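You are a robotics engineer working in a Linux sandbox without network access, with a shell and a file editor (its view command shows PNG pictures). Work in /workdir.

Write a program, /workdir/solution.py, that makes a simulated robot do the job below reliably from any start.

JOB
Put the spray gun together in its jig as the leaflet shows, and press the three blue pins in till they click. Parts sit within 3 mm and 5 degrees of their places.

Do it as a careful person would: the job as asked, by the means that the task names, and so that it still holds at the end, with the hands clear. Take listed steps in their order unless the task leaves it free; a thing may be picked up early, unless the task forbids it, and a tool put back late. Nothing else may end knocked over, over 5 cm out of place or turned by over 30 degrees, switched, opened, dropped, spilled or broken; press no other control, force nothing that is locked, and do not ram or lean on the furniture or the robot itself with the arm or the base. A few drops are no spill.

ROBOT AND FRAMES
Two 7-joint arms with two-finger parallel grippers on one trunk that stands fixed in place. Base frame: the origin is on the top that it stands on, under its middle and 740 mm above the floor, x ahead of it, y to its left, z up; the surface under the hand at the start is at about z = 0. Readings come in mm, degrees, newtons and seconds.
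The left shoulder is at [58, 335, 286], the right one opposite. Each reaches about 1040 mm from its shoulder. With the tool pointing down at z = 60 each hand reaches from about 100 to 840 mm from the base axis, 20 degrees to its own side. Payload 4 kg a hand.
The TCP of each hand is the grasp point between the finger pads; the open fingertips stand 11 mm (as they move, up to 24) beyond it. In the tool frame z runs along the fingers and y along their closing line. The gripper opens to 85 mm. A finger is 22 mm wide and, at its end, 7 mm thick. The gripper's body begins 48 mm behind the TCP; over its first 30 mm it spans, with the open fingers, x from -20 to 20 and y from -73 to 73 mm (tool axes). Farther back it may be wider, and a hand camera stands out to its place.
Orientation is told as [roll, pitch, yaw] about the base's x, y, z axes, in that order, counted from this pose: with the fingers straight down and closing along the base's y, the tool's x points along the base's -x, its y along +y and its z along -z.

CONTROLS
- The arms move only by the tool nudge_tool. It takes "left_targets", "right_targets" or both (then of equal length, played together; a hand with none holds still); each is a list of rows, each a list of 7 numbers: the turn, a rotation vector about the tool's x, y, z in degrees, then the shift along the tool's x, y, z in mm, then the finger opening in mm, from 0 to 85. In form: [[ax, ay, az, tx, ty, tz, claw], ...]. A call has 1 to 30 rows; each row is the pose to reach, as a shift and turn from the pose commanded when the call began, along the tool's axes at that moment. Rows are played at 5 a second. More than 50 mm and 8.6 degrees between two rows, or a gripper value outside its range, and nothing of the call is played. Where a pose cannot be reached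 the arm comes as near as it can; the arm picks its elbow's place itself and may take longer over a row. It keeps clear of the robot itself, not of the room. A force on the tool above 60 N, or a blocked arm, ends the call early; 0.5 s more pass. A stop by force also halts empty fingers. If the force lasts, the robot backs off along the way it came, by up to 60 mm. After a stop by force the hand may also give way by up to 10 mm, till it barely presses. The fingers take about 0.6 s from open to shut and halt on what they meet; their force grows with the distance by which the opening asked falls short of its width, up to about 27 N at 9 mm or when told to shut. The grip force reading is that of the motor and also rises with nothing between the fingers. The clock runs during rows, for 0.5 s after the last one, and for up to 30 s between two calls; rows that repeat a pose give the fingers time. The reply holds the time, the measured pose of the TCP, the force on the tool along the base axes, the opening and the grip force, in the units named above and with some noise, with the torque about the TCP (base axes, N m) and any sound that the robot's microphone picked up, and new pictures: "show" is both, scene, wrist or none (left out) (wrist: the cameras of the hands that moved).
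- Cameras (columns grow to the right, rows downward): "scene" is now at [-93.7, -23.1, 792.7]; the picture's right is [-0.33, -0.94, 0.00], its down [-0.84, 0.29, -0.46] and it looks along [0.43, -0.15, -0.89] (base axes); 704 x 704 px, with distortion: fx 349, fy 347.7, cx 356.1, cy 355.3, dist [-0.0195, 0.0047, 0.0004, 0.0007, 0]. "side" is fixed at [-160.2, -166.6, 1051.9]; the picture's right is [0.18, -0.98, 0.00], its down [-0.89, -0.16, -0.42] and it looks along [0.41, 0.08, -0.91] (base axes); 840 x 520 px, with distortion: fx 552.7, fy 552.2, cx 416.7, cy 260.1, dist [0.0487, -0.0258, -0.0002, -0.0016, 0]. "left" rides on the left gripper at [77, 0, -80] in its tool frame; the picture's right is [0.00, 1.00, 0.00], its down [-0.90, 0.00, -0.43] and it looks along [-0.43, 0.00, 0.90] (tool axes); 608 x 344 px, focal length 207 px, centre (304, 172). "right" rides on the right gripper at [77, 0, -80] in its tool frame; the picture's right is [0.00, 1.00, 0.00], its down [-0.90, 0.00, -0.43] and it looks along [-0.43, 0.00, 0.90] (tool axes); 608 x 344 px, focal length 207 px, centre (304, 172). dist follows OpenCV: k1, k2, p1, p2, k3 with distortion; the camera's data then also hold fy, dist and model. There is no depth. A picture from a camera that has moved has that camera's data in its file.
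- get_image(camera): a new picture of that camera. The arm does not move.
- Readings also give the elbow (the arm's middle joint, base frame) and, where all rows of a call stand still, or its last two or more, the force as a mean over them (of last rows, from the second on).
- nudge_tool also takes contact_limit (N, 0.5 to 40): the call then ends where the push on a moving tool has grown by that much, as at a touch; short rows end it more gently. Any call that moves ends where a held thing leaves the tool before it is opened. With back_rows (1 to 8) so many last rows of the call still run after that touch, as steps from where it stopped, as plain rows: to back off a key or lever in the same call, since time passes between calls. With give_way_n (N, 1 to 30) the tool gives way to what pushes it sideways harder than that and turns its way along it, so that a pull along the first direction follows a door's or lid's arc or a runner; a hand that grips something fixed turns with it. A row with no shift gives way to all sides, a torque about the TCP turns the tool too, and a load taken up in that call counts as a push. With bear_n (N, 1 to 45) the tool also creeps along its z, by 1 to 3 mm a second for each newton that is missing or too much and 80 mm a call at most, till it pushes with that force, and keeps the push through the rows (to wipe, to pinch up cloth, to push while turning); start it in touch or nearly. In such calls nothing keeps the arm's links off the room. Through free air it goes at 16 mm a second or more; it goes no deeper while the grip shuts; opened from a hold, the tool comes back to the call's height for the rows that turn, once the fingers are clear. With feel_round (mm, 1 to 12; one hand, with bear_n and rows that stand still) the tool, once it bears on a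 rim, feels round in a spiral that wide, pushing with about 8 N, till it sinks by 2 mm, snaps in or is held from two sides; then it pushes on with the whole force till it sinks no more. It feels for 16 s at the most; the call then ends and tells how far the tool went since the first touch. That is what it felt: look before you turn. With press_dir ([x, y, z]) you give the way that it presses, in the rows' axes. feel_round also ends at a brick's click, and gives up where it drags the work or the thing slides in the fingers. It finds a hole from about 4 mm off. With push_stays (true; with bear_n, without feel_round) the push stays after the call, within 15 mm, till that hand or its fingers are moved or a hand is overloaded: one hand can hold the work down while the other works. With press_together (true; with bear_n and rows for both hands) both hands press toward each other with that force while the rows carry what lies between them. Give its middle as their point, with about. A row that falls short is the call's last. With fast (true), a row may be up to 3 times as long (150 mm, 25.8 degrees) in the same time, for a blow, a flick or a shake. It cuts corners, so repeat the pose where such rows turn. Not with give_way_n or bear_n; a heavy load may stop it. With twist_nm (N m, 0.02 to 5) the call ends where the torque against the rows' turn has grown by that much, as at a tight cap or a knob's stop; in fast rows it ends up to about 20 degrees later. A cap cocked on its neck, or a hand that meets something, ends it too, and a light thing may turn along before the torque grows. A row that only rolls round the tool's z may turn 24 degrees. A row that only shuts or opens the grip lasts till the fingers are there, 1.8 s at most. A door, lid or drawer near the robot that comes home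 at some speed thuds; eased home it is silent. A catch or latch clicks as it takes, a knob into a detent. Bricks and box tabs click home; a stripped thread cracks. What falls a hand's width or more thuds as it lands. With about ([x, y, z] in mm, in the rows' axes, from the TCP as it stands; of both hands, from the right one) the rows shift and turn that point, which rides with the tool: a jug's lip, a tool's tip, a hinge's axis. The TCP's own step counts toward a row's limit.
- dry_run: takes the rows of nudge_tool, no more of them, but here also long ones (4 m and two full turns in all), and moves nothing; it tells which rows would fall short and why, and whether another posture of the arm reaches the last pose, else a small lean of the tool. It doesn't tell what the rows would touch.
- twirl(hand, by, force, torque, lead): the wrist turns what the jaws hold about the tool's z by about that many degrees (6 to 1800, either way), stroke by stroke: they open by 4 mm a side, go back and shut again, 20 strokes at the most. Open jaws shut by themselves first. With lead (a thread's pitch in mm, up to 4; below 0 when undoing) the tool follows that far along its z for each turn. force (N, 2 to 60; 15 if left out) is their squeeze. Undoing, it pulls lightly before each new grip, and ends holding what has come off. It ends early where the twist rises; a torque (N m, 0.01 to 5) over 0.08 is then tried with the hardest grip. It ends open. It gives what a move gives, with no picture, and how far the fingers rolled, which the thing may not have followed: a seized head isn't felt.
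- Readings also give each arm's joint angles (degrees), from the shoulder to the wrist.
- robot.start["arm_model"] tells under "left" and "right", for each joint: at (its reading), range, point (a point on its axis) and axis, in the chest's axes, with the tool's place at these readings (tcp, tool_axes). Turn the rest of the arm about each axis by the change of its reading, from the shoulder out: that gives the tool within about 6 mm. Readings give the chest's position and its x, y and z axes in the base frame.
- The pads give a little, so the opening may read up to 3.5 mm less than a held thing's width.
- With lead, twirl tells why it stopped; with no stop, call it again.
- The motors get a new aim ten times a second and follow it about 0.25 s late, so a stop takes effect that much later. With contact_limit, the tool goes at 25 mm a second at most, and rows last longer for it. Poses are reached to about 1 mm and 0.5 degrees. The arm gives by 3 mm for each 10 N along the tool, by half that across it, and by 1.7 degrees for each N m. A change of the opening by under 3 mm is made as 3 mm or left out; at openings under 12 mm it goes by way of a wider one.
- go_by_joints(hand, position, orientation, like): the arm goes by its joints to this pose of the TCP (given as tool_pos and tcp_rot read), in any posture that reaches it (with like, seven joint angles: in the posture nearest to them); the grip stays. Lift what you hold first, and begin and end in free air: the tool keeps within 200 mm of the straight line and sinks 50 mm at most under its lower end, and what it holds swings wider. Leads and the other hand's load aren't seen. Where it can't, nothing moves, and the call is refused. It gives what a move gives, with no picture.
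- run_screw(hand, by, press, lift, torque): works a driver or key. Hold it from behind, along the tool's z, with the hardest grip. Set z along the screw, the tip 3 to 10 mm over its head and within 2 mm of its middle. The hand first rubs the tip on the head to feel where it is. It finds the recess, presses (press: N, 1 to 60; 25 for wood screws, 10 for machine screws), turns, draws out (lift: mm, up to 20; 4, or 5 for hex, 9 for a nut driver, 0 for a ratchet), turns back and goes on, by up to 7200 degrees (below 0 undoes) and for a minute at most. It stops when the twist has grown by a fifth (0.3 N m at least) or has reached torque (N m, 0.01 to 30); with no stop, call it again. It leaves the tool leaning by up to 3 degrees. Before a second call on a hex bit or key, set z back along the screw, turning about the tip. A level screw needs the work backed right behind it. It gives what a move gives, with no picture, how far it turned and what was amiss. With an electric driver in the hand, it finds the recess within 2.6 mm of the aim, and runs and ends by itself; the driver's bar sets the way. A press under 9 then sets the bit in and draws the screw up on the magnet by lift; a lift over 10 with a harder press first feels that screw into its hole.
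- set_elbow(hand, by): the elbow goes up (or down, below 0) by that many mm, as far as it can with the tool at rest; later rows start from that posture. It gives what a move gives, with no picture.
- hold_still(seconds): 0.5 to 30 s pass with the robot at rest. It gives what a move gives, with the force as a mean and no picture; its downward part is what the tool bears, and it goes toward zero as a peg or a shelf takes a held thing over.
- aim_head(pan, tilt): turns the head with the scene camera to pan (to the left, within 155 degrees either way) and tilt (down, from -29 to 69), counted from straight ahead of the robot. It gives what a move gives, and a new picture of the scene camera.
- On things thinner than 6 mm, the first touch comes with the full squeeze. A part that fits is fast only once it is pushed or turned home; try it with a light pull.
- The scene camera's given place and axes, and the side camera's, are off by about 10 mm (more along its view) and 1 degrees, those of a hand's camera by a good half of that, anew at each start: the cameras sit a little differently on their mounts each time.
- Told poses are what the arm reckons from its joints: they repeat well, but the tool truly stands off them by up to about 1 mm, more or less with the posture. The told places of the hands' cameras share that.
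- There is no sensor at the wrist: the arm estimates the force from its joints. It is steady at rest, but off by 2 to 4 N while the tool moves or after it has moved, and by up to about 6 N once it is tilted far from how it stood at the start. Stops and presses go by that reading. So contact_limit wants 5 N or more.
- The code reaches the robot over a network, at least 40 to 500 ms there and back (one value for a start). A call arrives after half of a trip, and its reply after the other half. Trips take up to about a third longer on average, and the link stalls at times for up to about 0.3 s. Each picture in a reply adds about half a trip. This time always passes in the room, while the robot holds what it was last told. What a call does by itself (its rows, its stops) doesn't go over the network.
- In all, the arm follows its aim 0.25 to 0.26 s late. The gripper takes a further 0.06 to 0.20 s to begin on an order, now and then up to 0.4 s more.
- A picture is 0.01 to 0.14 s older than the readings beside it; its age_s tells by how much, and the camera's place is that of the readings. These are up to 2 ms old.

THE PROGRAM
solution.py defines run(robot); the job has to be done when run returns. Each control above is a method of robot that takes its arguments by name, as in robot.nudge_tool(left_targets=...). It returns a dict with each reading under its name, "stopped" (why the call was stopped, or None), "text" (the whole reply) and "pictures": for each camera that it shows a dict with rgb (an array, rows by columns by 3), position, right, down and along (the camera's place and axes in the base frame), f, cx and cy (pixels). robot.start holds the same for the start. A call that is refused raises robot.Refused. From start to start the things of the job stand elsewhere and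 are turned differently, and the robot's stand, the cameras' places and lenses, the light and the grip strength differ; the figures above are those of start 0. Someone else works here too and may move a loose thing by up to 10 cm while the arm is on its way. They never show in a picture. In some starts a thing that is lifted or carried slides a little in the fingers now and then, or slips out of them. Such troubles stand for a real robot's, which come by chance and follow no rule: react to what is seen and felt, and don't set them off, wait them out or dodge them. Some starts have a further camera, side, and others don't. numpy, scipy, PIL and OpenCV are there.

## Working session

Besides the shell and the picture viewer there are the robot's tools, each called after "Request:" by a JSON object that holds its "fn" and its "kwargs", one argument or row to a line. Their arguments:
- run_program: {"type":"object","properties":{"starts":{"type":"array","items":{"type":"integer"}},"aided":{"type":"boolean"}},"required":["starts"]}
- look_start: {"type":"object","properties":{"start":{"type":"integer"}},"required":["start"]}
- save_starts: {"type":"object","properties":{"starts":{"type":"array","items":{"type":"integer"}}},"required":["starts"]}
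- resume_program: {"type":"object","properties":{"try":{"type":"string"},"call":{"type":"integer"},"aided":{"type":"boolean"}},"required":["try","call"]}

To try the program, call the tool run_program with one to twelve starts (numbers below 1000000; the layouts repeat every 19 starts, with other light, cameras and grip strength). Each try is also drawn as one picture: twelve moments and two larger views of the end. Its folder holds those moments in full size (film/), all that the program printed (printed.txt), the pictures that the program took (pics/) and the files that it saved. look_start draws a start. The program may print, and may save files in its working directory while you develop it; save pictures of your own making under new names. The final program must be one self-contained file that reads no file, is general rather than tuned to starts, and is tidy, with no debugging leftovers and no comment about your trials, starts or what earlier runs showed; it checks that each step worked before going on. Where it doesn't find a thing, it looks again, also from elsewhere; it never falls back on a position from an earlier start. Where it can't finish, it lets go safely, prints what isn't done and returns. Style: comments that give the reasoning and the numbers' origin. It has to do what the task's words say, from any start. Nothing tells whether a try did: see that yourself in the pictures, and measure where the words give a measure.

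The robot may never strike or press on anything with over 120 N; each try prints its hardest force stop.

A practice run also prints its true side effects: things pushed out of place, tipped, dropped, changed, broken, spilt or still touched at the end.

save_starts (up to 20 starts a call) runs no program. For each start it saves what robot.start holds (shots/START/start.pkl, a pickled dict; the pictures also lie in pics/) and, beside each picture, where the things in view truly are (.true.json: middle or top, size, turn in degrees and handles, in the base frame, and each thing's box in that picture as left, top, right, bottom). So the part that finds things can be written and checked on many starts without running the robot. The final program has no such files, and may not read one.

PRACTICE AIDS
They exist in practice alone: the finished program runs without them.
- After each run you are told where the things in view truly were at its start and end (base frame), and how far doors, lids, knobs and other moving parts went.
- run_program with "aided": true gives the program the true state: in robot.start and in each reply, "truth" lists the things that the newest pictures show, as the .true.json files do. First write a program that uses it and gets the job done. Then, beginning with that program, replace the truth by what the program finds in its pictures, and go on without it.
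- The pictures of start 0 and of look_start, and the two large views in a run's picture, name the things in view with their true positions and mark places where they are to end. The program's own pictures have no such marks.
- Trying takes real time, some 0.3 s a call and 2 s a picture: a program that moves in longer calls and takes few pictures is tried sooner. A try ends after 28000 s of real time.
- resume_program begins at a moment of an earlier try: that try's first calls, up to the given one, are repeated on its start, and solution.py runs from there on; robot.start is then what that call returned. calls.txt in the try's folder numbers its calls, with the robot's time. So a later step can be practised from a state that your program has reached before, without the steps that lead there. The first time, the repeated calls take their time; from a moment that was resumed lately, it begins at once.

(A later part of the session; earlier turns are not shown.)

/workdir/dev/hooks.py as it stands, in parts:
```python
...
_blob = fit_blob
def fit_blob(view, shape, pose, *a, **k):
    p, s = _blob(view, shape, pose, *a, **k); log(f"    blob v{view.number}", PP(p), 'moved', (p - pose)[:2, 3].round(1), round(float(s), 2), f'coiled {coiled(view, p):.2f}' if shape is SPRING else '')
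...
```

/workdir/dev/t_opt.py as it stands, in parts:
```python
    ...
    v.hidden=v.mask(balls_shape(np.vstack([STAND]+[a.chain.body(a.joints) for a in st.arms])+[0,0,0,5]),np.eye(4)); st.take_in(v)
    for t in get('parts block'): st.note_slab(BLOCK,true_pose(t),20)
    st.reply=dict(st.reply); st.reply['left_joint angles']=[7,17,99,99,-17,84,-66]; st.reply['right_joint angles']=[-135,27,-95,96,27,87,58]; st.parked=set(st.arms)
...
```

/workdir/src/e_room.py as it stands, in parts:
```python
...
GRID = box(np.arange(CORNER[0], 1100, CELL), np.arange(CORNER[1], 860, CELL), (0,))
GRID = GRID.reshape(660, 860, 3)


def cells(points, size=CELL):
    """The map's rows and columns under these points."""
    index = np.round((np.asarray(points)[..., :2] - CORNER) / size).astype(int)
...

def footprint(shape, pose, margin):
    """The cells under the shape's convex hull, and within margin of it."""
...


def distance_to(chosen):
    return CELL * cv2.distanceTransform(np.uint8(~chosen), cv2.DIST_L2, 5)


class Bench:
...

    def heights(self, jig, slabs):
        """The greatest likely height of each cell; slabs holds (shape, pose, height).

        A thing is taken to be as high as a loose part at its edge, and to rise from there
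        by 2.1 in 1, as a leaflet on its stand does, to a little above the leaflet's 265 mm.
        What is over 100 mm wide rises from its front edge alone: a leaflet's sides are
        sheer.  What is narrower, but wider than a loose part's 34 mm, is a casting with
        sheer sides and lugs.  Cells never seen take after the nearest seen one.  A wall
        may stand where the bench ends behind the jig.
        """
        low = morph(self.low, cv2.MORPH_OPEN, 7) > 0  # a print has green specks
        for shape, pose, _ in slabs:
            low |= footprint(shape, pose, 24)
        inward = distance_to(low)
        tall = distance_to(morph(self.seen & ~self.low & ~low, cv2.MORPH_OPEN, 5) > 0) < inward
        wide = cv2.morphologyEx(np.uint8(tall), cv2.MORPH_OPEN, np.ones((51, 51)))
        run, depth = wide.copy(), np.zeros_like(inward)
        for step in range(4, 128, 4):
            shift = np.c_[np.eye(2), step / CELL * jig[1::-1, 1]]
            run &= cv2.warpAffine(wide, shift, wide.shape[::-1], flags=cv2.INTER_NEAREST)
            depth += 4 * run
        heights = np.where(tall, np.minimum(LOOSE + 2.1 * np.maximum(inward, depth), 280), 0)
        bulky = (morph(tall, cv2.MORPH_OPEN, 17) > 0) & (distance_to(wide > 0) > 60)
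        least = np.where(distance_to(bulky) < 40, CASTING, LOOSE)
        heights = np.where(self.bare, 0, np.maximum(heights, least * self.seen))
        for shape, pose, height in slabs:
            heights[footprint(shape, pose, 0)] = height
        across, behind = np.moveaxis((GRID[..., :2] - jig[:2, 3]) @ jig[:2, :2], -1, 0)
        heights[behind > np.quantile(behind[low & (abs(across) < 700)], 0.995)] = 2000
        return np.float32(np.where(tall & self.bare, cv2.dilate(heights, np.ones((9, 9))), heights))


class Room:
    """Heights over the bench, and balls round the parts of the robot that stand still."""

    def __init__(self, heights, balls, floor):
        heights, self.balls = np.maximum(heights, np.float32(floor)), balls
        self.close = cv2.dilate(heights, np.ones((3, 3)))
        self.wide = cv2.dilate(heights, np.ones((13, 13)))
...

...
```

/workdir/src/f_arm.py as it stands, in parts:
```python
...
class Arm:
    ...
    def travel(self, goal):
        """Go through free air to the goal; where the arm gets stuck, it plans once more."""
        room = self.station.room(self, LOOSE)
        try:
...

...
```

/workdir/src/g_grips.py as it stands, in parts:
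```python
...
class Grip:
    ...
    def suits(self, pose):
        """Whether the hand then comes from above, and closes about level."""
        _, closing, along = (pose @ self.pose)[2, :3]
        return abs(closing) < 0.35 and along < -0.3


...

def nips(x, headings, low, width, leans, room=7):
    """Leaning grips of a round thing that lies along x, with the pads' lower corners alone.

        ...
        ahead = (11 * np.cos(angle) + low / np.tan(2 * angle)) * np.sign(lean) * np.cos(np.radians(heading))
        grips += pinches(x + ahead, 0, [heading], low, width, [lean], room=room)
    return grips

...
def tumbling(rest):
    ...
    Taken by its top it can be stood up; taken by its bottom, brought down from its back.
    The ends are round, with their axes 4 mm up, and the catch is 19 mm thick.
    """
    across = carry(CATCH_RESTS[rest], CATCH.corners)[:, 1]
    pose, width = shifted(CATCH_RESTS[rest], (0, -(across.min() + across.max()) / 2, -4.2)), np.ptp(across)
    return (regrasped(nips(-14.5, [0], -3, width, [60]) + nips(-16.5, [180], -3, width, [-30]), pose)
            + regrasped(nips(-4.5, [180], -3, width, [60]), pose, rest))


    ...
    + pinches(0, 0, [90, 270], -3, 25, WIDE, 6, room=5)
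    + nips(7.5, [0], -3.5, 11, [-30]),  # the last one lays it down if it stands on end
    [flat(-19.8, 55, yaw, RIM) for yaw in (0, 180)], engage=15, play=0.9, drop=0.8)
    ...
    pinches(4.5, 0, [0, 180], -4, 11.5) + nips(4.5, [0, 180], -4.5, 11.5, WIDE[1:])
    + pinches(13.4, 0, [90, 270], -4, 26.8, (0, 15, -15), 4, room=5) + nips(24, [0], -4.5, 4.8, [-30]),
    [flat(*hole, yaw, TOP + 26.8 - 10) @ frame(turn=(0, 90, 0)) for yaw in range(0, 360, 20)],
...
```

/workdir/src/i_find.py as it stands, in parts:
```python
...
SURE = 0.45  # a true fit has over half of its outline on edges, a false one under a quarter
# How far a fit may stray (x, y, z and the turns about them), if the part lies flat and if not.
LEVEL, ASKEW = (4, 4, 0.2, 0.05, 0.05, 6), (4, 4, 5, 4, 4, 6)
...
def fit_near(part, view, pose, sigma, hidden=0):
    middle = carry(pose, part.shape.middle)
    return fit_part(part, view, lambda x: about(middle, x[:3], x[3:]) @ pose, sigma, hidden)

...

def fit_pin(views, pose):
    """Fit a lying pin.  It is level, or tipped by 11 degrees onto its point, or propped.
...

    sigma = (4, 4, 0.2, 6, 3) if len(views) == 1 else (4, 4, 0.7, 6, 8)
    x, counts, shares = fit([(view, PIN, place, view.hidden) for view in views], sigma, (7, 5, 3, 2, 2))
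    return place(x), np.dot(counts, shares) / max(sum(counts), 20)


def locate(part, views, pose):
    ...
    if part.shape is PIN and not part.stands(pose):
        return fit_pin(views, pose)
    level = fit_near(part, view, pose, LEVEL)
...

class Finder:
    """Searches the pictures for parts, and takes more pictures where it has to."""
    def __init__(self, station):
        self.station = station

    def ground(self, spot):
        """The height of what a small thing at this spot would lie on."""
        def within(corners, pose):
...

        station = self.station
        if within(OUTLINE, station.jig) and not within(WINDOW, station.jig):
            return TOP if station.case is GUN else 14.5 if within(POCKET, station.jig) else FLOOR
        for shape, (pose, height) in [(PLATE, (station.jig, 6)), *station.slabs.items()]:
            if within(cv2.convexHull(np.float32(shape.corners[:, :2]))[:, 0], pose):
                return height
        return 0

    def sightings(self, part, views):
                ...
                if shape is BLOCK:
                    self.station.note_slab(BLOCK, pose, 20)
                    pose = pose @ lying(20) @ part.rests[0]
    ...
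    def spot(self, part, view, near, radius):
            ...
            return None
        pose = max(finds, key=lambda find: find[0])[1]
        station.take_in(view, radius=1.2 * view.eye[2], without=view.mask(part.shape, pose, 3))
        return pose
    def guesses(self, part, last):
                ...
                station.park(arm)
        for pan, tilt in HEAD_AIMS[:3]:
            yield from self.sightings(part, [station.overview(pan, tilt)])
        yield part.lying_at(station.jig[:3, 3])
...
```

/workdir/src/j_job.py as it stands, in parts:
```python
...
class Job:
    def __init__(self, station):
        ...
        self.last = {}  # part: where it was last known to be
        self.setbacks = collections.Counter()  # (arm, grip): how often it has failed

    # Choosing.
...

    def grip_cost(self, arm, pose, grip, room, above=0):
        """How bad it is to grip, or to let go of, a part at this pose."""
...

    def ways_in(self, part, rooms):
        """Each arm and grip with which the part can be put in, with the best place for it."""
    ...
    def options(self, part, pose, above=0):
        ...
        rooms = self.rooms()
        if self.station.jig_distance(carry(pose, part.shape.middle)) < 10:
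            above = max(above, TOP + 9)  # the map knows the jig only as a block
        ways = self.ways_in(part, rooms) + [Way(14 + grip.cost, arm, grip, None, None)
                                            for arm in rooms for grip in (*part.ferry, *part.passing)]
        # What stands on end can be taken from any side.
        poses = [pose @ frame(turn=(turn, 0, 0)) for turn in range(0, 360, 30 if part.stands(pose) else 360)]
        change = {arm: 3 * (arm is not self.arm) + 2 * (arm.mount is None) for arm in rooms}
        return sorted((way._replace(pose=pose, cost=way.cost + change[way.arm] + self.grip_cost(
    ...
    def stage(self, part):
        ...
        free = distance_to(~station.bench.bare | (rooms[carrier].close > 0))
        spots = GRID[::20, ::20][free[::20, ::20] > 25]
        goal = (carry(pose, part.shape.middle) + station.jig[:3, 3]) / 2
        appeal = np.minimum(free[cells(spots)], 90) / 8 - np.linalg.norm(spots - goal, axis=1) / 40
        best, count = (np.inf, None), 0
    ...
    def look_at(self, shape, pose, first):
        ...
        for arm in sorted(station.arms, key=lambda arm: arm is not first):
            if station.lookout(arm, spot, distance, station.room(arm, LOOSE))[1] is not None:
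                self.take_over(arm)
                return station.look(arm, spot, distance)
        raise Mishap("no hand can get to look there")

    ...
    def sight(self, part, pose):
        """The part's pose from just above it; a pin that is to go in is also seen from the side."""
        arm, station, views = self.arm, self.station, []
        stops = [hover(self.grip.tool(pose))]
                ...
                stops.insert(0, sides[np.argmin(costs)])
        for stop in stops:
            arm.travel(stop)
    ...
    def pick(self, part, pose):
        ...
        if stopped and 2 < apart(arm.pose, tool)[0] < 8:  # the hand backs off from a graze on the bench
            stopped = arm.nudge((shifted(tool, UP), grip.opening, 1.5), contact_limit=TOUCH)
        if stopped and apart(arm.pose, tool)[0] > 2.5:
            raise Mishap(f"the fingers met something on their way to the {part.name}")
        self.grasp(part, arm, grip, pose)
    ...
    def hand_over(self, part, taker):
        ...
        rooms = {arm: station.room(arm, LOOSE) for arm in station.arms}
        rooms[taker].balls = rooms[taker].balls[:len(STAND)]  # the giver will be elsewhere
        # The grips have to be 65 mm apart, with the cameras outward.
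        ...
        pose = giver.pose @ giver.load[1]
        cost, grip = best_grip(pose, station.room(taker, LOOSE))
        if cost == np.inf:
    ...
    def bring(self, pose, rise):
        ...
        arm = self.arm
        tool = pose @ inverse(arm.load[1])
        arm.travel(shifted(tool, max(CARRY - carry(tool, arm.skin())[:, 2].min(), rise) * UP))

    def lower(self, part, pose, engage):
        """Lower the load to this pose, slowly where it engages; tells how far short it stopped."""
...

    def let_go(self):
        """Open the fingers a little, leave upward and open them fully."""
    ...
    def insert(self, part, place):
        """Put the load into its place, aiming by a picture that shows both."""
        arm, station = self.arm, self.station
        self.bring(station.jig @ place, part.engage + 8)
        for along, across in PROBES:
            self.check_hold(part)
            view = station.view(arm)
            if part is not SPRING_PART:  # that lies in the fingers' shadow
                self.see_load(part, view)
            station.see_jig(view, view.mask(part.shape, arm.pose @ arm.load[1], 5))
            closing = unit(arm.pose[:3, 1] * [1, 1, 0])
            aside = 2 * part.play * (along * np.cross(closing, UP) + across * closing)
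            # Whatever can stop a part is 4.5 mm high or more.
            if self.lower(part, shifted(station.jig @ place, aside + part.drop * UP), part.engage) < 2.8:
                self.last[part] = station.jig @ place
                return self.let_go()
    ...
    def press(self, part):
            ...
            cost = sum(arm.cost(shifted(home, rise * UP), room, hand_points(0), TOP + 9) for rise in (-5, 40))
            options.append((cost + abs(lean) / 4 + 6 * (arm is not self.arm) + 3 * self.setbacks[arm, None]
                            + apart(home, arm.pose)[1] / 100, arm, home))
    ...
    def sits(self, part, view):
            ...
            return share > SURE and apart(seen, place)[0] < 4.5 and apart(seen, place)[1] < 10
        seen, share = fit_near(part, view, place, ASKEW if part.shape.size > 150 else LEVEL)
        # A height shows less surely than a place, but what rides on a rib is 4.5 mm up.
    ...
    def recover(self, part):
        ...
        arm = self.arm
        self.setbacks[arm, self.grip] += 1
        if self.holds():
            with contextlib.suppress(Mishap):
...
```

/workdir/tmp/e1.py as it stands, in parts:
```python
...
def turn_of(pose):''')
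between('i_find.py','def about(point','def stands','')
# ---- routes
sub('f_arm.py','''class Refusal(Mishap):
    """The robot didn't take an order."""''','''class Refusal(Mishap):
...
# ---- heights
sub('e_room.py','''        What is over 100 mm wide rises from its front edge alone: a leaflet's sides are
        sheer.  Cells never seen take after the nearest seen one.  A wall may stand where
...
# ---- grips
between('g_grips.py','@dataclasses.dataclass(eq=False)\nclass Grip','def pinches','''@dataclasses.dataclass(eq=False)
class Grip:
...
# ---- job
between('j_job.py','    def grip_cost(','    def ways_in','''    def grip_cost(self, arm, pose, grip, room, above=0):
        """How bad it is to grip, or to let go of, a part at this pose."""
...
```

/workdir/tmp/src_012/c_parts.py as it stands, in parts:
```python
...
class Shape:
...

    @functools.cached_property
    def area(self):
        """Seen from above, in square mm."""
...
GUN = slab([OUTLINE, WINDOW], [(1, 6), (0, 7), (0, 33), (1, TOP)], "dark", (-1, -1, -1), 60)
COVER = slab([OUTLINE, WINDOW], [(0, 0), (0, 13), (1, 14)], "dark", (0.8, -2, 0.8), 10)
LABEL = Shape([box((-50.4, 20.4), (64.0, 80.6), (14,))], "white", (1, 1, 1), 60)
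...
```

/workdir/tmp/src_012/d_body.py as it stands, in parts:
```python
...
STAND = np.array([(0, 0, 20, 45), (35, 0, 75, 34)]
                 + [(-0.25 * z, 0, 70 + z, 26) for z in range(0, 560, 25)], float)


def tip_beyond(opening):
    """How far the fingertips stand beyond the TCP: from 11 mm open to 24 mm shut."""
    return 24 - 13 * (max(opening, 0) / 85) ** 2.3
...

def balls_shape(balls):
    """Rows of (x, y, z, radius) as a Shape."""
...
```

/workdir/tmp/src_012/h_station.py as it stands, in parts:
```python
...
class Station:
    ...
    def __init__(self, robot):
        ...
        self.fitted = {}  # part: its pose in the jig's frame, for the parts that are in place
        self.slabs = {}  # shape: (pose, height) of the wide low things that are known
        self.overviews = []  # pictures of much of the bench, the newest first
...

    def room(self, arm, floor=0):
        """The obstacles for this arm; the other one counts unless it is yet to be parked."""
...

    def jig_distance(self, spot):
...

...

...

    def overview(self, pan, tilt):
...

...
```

```bash
cd /workdir; mkdir -p tmp/src_013 && cp src/*.py tmp/src_013/ && cat > tmp/e2.py <<'E'
exec(open('dev/ed.py').read())
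# body
sub('d_body.py','''for z in range(0, 560, 25)], float)
''','''for z in range(0, 560, 25)], float)
# The robot keeps its links about 25 mm off the pole, and finds no way round behind it.
KEEP_OFF = np.vstack([STAND + np.outer(6 + STAND[:, 2] / 25, (0, 0, 0, 1)),
                      [(-200, 0, z, 100) for z in range(60, 480, 95)]])
''')
sub('d_body.py','''def balls_shape(''','''# The open hand, with the way that its fingertips take as they close.
SWEEP = np.vstack([hand_points(85)] + [hand_points(k)[hand_points(k)[:, 2] > 15][::2] for k in (60, 35)])


def balls_shape(''')
# room
sub('e_room.py','''GRID = GRID.reshape(660, 860, 3)
''','''GRID = GRID.reshape(660, 860, 3)
# A camera so far up that its pixels are the map's cells.
PLAN = Camera(frame((0, 0, 1e5), 180 * unit([1, 1, 0])), 1e5 / CELL, -CORNER[::-1] / CELL,
              np.array(GRID.shape[1::-1]))
''')
between('e_room.py','def footprint(','def distance_to(','')
between('e_room.py','    def heights(self, jig, slabs):','class Room:','''    def heights(self, jig, slabs):
        """The greatest likely height of each cell; slabs holds (shape, pose) of known things.

        A thing is taken to be as high as a loose part at its edge, and to rise from there
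        by 2.1 in 1, as a leaflet on its stand does, to a little above the leaflet's 265 mm.
        What is over 100 mm wide rises from its front edge alone: a leaflet's sides are
        sheer.  What is narrower, but wider than a loose part's 34 mm, is a casting with
        sheer sides and lugs.  Cells never seen take after the nearest seen one.  A wall
        may stand where the bench ends, or else just behind the leaflets' stands.
        """
        known = np.any([PLAN.mask(shape, pose, 12) for shape, pose in slabs], 0)
        low = known | (morph(self.low, cv2.MORPH_OPEN, 7) > 0)  # a print has green specks
        inward = distance_to(low)
        tall = distance_to(morph(self.seen & ~self.low & ~low, cv2.MORPH_OPEN, 5) > 0) < inward
        wide = cv2.morphologyEx(np.uint8(tall), cv2.MORPH_OPEN, np.ones((51, 51)))
        run, depth = wide.copy(), np.zeros_like(inward)
        for step in range(4, 128, 4):
            shift = np.c_[np.eye(2), step / CELL * jig[1::-1, 1]]
            run &= cv2.warpAffine(wide, shift, wide.shape[::-1], flags=cv2.INTER_NEAREST)
            depth += 4 * run
        taken = self.seen & ~self.bare
        heights = np.where(tall, np.minimum(LOOSE + 2.1 * np.maximum(inward, depth), 280), LOOSE * taken)
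        heights = np.where(self.bare, tall * cv2.dilate(heights * ~self.bare, np.ones((9, 9))), heights)
        bulky = (morph(taken & ~known, cv2.MORPH_OPEN, 17) > 0) & (distance_to(wide > 0) > 60)
        heights = np.maximum(heights, CASTING * (distance_to(taken & (distance_to(bulky) < 40)) < 6))
        for shape, pose in slabs:
            heights[PLAN.mask(shape, pose) > 0] = shape.top(pose)
        across, behind = np.moveaxis((GRID[..., :2] - jig[:2, 3]) @ jig[:2, :2], -1, 0)
        heights[behind > min(np.quantile(behind[low & (abs(across) < 700)], 0.995), 360)] = 2000
        return np.float32(heights)


''')
sub('e_room.py','''    def __init__(self, heights, balls, floor):
        heights, self.balls = np.maximum(heights, np.float32(floor)), balls
''','''    def __init__(self, heights, balls):
        self.balls = balls
''')
# shapes
sub('c_parts.py','''    @functools.cached_property
    def area(self):''','''    def top(self, pose):
        return carry(pose, self.corners)[:, 2].max()

    @functools.cached_property
    def area(self):''')
sub('c_parts.py','''COVER = slab(''','''# The shell as the fingers meet it: its floor, its walls and bosses, and its posts.
RELIEF = [slab([OUTLINE, WINDOW], [(0, FLOOR)]),
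          Shape(SHELL.pieces + [bar(hole, hole, 5, 0, RIM) for hole in PIN_HOLES]),
          Shape([bar(post, post, 2.5, 0, TOP) for post in (CATCH_POST, TRIGGER_POST)])]
COVER = slab(''')
# station
between('h_station.py','    def room(self, arm, floor=0):','    def jig_distance','''    def room(self, arm, passing=False):
        """The obstacles for this arm; the other one counts unless it is yet to be parked.

        A passing hand keeps above the whole jig, and above a loose part wherever that may lie.
        """
        if self.heights is None:
            self.heights = self.bench.heights(self.jig, [*self.slabs.items(), (PLATE, self.jig)])
        heights = np.maximum(self.heights, LOOSE * passing)
        for shape, place in ([(shape, np.eye(4)) for shape in ([JIG] if passing else RELIEF)]
                             + [(part.shape, place) for part, place in self.fitted.items()]):
            heights = np.maximum(heights, PLAN.mask(shape, self.jig @ place) * np.float32(shape.top(place)))
        balls = [other.chain.column if other is arm or self.parked == {arm} else other.chain.body(other.joints)
                 for other in self.arms]
        return Room(heights, np.vstack([KEEP_OFF, *balls]))

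''')
sub('h_station.py','''    def note_slab(self, shape, pose, height):
        self.slabs[shape], self.heights = (pose, height), None''','''    def note_slab(self, shape, pose):
        self.slabs[shape], self.heights = pose, None''')
sub('h_station.py','shape: (pose, height) of the wide low things','shape: pose, of the wide low things')
sub('h_station.py','''    def overview(self, pan, tilt):
        self.call("aim_head", pan=pan, tilt=tilt)
''','''    def overview(self, aim=None):
        if aim:
            self.call("aim_head", pan=aim[0], tilt=aim[1])
''')
sub('h_station.py','''        for least, (pan, tilt) in itertools.product((0.48, 0.41), HEAD_AIMS):
            if self.search_jig(self.overview(pan, tilt), least):''','''        for least, aim in itertools.product((0.48, 0.41), HEAD_AIMS):
            if self.search_jig(self.overview(aim), least):''')
sub('h_station.py','''                self.park(other)
''','''                self.park(other)
                if arm.mount is None:
                    self.overview()  # of what that arm has hidden so far
''')
sub('h_station.py','self.room(arm, LOOSE)','self.room(arm, passing=True)')
sub('f_arm.py','self.station.room(self, LOOSE)','self.station.room(self, passing=True)')
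s=open('src/j_job.py').read().replace('station.room(arm, LOOSE)','station.room(arm, passing=True)').replace('station.room(taker, LOOSE)','station.room(taker, passing=True)').replace('len(STAND)','len(KEEP_OFF)'); open('src/j_job.py','w').write(s)
# finder
s=open('src/i_find.py').read().replace('note_slab(BLOCK, pose, 20)','note_slab(BLOCK, pose)'); open('src/i_find.py','w').write(s)
sub('i_find.py','''        for shape, (pose, height) in [(PLATE, (station.jig, 6)), *station.slabs.items()]:
            if within(cv2.convexHull(np.float32(shape.corners[:, :2]))[:, 0], pose):
                return height
''','''        for shape, pose in [(PLATE, station.jig), *station.slabs.items()]:
            if within(cv2.convexHull(np.float32(shape.corners[:, :2]))[:, 0], pose):
                return shape.top(np.eye(4))
''')
sub('i_find.py','''        for pan, tilt in HEAD_AIMS[:3]:
            yield from self.sightings(part, [station.overview(pan, tilt)])''','''        for aim in HEAD_AIMS[:3]:
            yield from self.sightings(part, [station.overview(aim)])''')
between('i_find.py','# How far a fit may stray','def fit_blob','''# How far a fit may stray (x, y, z and the turns about them) for a part that lies flat, for a
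# long one that may be propped on something, and for a small one that has fallen.
LEVEL, ASKEW, FALLEN = (4, 4, 0.2, 0.05, 0.05, 6), (4, 4, 5, 4, 4, 6), (4, 4, 3, 12, 12, 8)


def fit_part(part, views, place, sigma):
    """The part's fitted pose, and the share of its outline that lies on edges."""
    targets = []
    for view in views:
        pipes = view.mask(PIPES, place(np.zeros(len(sigma))), 1) if part is VALVE_PART else 0
        targets += [(view, shape, place, view.hidden | pipes) for shape in part.edges]
    x, counts, shares = fit(targets, sigma, (10,) * (part is VALVE_PART) + (7, 5, 3, 2, 2))
    return place(x), np.dot(counts, shares) / max(sum(counts), 20)


def fit_near(part, views, pose, sigma):
    middle = carry(pose, part.shape.middle)
    return fit_part(part, views, lambda x: about(middle, x[:3], x[3:]) @ pose, sigma)


''')
sub('i_find.py','def fit_pin(views, pose):','def fit_pin(part, views, pose):')
sub('i_find.py','''    sigma = (4, 4, 0.2, 6, 3) if len(views) == 1 else (4, 4, 0.7, 6, 8)
    x, counts, shares = fit([(view, PIN, place, view.hidden) for view in views], sigma, (7, 5, 3, 2, 2))
    return place(x), np.dot(counts, shares) / max(sum(counts), 20)
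''','''    return fit_part(part, views, place, (4, 4, 0.2, 6, 3) if len(views) == 1 else (4, 4, 0.7, 6, 8))
''')
between('i_find.py','        return fit_pin(views, pose)','class Finder','''        return fit_pin(part, views, pose)
    level = fit_near(part, [view], pose, LEVEL)
    if part.shape.size > 100:
        askew = fit_near(part, [view], pose, ASKEW)
    elif part is CATCH_PART and abs(pose[2] - part.rests[0][2]).max() > 0.5:
        askew = fit_near(part, views, pose, FALLEN)
    else:  # the tilt of a small thing on the bench doesn't show
        return level
    # A wide thing that isn't on the bench itself is likely to be propped on something.
    propped = part.shape.size > 150 and pose[2, 3] > part.rests[0][2, 3] + 2
    return askew if askew[1] > level[1] + (-0.05 if propped else 0.12) else level


''')
sub('i_find.py','''        self.station = station

    def ground''','''        self.station = station
        self.proof = None  # the picture in which a part was last spotted

    def ground''')
sub('i_find.py','''        pose = max(finds, key=lambda find: find[0])[1]
''','''        pose, self.proof = max(finds, key=lambda find: find[0])[1], view
''')
# grips
sub('g_grips.py','''        """Whether the hand then comes from above, and closes about level."""
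        _, closing, along = (pose @ self.pose)[2, :3]
        return abs(closing) < 0.35 and along < -0.3
''','''        """Whether the hand then comes from above, closes about level and stays off the bench."""
        across, closing, along, height = (pose @ self.pose)[2]
        return (abs(closing) < 0.35 and along < -0.3
                and height + tip_beyond(self.width) * along - 11 * abs(across) > -1.5)
''')
sub('g_grips.py','def nips(x, headings, low, width, leans, room=7):','def nips(x, headings, low, width, leans, cost=0.0, room=7):')
sub('g_grips.py','[lean], room=room)','[lean], cost, room)')
sub('g_grips.py','''    The ends are round, with their axes 4 mm up, and the catch is 19 mm thick.
    """
    across = carry(CATCH_RESTS[rest], CATCH.corners)[:, 1]
    pose, width = shifted(CATCH_RESTS[rest], (0, -(across.min() + across.max()) / 2, -4.2)), np.ptp(across)
    return (regrasped(nips(-14.5, [0], -3, width, [60]) + nips(-16.5, [180], -3, width, [-30]), pose)
            + regrasped(nips(-4.5, [180], -3, width, [60]), pose, rest))
''','''    The ends are round, with their axes 4 mm up, and the catch is 19 mm thick.  Where there
    is no room for that, it is first taken out by its faces.
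    """
    across = carry(CATCH_RESTS[rest], CATCH.corners)[:, 1]
    pose, width = shifted(CATCH_RESTS[rest], (0, -(across.min() + across.max()) / 2, -4.2)), np.ptp(across)
    faces = [grip for y, low in itertools.product((0, 9, -9), (-2, 3))
             for grip in pinches(-9.5, y, [90, 270], low, 19, WIDE[:3], 16 + abs(y) / 3 + low / 2, room=5)]
    return (regrasped(nips(-14.5, [0], -3, width, [60]) + nips(-16.5, [180], -3, width, [-30]), pose)
            + regrasped(nips(-4.5, [180], -3, width, [60]) + faces, pose, rest))
''')
sub('g_grips.py','nips(7.5, [0], -3.5, 11, [-30]),','nips(7.5, [0], -3.5, 11, [-30], 8),')
sub('g_grips.py','nips(24, [0], -4.5, 4.8, [-30]),','nips(24, [0], -4.5, 4.8, [-30], 15),')
# job
sub('j_job.py','''        self.setbacks = collections.Counter()  # (arm, grip): how often it has failed
''','''        self.attempt = None  # the arm and the tool's pose that it is working toward
        self.setbacks = []  # the attempts that have failed
''')
between('j_job.py','    def grip_cost(','    def ways_in','''    def distaste(self, arm, tool):
        """A cost for what is like a failed attempt: the same place for the fingers, or for the arm."""
        cost = 0
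        for other, failed in self.setbacks:
            distance, angle = apart(tool, failed)
            cost += max(1 - distance / 40, 0) * (3 * (tool[:3, 1] @ failed[:3, 1]) ** 2
                                                 + 6 * (arm is other) * max(1 - angle / 45, 0))
        return cost

    def grip_cost(self, arm, pose, grip, room, above=0):
        """How bad it is to grip, or to let go of, a part at this pose."""
        if not grip.suits(pose):
            return np.inf
        tool = grip.tool(pose)
        cost = arm.cost(tool, room, hand_points(round(grip.opening)), above)
        if cost < np.inf:
            cost += 0.8 * arm.cost(hover(tool), room, SWEEP, above) + self.distaste(arm, tool)
        return cost

''')
between('j_job.py','''        if self.station.jig_distance(carry(pose, part.shape.middle)) < 10:''','        # What stands on end','''        ways = self.ways_in(part, rooms)
        detour = 13 + min(way.cost for way in ways)
        ways += [Way(detour + grip.cost, arm, grip, None, None)
                 for arm in rooms for grip in (*part.ferry, *part.passing)]
''')
sub('j_job.py','''        spots = GRID[::20, ::20][free[::20, ::20] > 25]
''','''        spots = GRID[::20, ::20][free[::20, ::20] > 25]
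        spots = spots[spots[:, 0] > 110]  # beside the stand the arms are cramped
''')
between('j_job.py','''        arm, station, views = self.arm, self.station, []''','''        for stop in stops:''','''        arm, station = self.arm, self.station
        self.attempt = arm, self.grip.tool(pose)
        stops, views = [hover(self.attempt[1])], [self.finder.proof] * (part.shape is not PIN)
        if part.shape is PIN and self.grip in part.grips:
            room = station.room(arm, passing=True)
            sides = [stops[0] @ frame(way) for way in box((0,), (110, -110), (-20, -55))]
            costs = [arm.cost(side, room, hand_points(85)) for side in sides]
            if min(costs) < 10:
                stops.insert(0, sides[np.argmin(costs)])
''')
sub('j_job.py','''        if stopped and apart(arm.pose, tool)[0] > 2.5:
            raise Mishap(f"the fingers met something on their way to the {part.name}")''','''        if apart(arm.pose, tool)[0] > 2.5:
            raise Mishap(f"the fingers don't get down to the {part.name}")''')
sub('j_job.py','''            stopped = arm.nudge((shifted(tool, UP)''','''            arm.nudge((shifted(tool, UP)''')
sub('j_job.py','fit_part(part, view, lambda','fit_part(part, [view], lambda')
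sub('j_job.py','fit_near(part, view, place,','fit_near(part, [view], place,')
sub('j_job.py','''        tool = pose @ inverse(arm.load[1])
        arm.travel(''','''        tool = pose @ inverse(arm.load[1])
        self.attempt = arm, tool
        arm.travel(''')
between('j_job.py','    def lower(self','    def let_go','''    def lower(self, part, pose, engage, limit=TOUCH):
        """Lower the load to this pose, slowly where it engages; tells how far short it stopped."""
        arm = self.arm
        end = pose @ inverse(arm.load[1])
        arm.nudge(*[(shifted(end, rise * UP), 0, stride) for rise, stride in
                    ((engage + 3, 6), (max(engage - 6, 2), 1.5), (1.5, 3), (-0.3, 1))], contact_limit=limit)
        self.check_hold(part)
        return arm.pose[2, 3] - end[2, 3]

''')
sub('j_job.py','''            # Whatever can stop a part is 4.5 mm high or more.
            if self.lower(part, shifted(station.jig @ place, aside + part.drop * UP), part.engage) < 2.8:
''','''            short = self.lower(part, shifted(station.jig @ place, aside + part.drop * UP), part.engage, limit)
            if short < 2.8:  # whatever can stop a part is 4.5 mm high or more
''')
sub('j_job.py','''        self.bring(station.jig @ place, part.engage + 8)
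''','''        limit = 2 * TOUCH if part.shape is PIN else TOUCH  # its point has to bend the arm into line
        self.bring(station.jig @ place, part.engage + 8)
''')
sub('j_job.py','+ 3 * self.setbacks[arm, None]','+ self.distaste(arm, home)')
sub('j_job.py','''        self.take_over(arm)
        arm.travel(shifted(home, 40 * UP))''','''        self.take_over(arm)
        self.attempt = arm, home
        arm.travel(shifted(home, 40 * UP))''')
sub('j_job.py','''        self.setbacks[arm, self.grip] += 1
''','''        if self.attempt:
            self.setbacks.append(self.attempt)
''')
sub('j_job.py','''        station = self.station
        if station.plate is None:
            station.survey()''','''        station, self.attempt = self.station, None
        if station.plate is None:
            station.survey()''')
E
python3 tmp/e2.py && python3 dev/build.py dev/hooks.py && python3 dev/undef.py | grep -v "unused local"; sed -i 's/st.note_slab(BLOCK,true_pose(t),20)/st.note_slab(BLOCK,true_pose(t))/' dev/t_opt.py; python3 dev/t_opt.py $(seq 0 18)
```

```text
undefined self in top
undefined pose in top
unused globals ['_HELD', '_K', '_os', '_time', 'restore', 'toppled']
0 cat lD5 | tri rD2 | spr rD2 | val rD2 | cov rD4 | pin rF14 | pin rF14 | pin rD8 2
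1 cat rD2 | tri rD1 | spr rD1 | val rD1 | cov rD10 | pin rF15 | pin rF15 | pin rF14 2
2 cat rD2 | tri rF41 | spr rD1 | val rD1 | cov rD8 | pin rF14 | pin rD3 | pin rD5 2
3 cat rD2 | tri lD5 | spr rD1 | val rD1 | cov rD8 | pin rF14 | pin rD7 | pin rD5 2
4 cat rD14 | tri rD2 | spr rF24 | val rD1 | cov rD5 | pin rF16 | pin rD5 | pin rF16 2
5 cat lD4 | tri rD1 | spr rD1 | val rD1 | cov rD3 | pin rF15 | pin rD7 | pin lF17 2
6 cat rD1 | tri rD1 | spr rD2 | val rD1 | cov lD9 | pin rF17 | pin rF14 | pin rF14 2
7 cat rD3 | tri rD0 | spr rD1 | val rD1 | cov rD1 | pin lF17 | pin rF14 | pin lD10 2
8 cat rF16 | tri rD0 | spr rD2 | val rD1 | cov rD2 | pin lD8 | pin rF16 | pin rF14 2
9 cat lD6 | tri rD1 | spr rD1 | val rD1 | cov rF19 | pin rF15 | pin rD3 | pin rD4 2
10 cat rD4 | tri rD1 | spr rF25 | val rD1 | cov rD2 | pin rF15 | pin rF14 | pin rF14 2
11 cat rD3 | tri rD1 | spr rDinf | val rD1 | cov rD1 | pin rF16 | pin rD3 | pin rF14 2
12 cat lD5 | tri lD9 | spr rF20 | val rD3 | cov rD2 | pin lF19 | pin rD4 | pin rF16 2
13 cat lF18 | tri rD3 | spr rD2 | val lD5 | cov rD4 | pin rF14 | pin lD9 | pin lD12 2
14 cat lD4 | tri rD1 | spr rD1 | val rD2 | cov rD3 | pin rD11 | pin rD3 | pin rF21 2
15 cat rD6 | tri rD3 | spr rD1 | val rD3 | cov rD9 | pin rF13 | pin rF16 | pin rF15 2
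16 cat rD5 | tri rD1 | spr rD1 | val rD1 | cov rD2 | pin rD5 | pin rF15 | pin lF17 2
17 cat rD2 | tri lD5 | spr rD1 | val rD1 | cov rD1 | pin rF20 | pin lF17 | pin rF15 2
18 cat lD8 | tri rD3 | spr rD3 | val lD6 | cov rD4 | pin rF17 | pin rD4 | pin lF17 2
```

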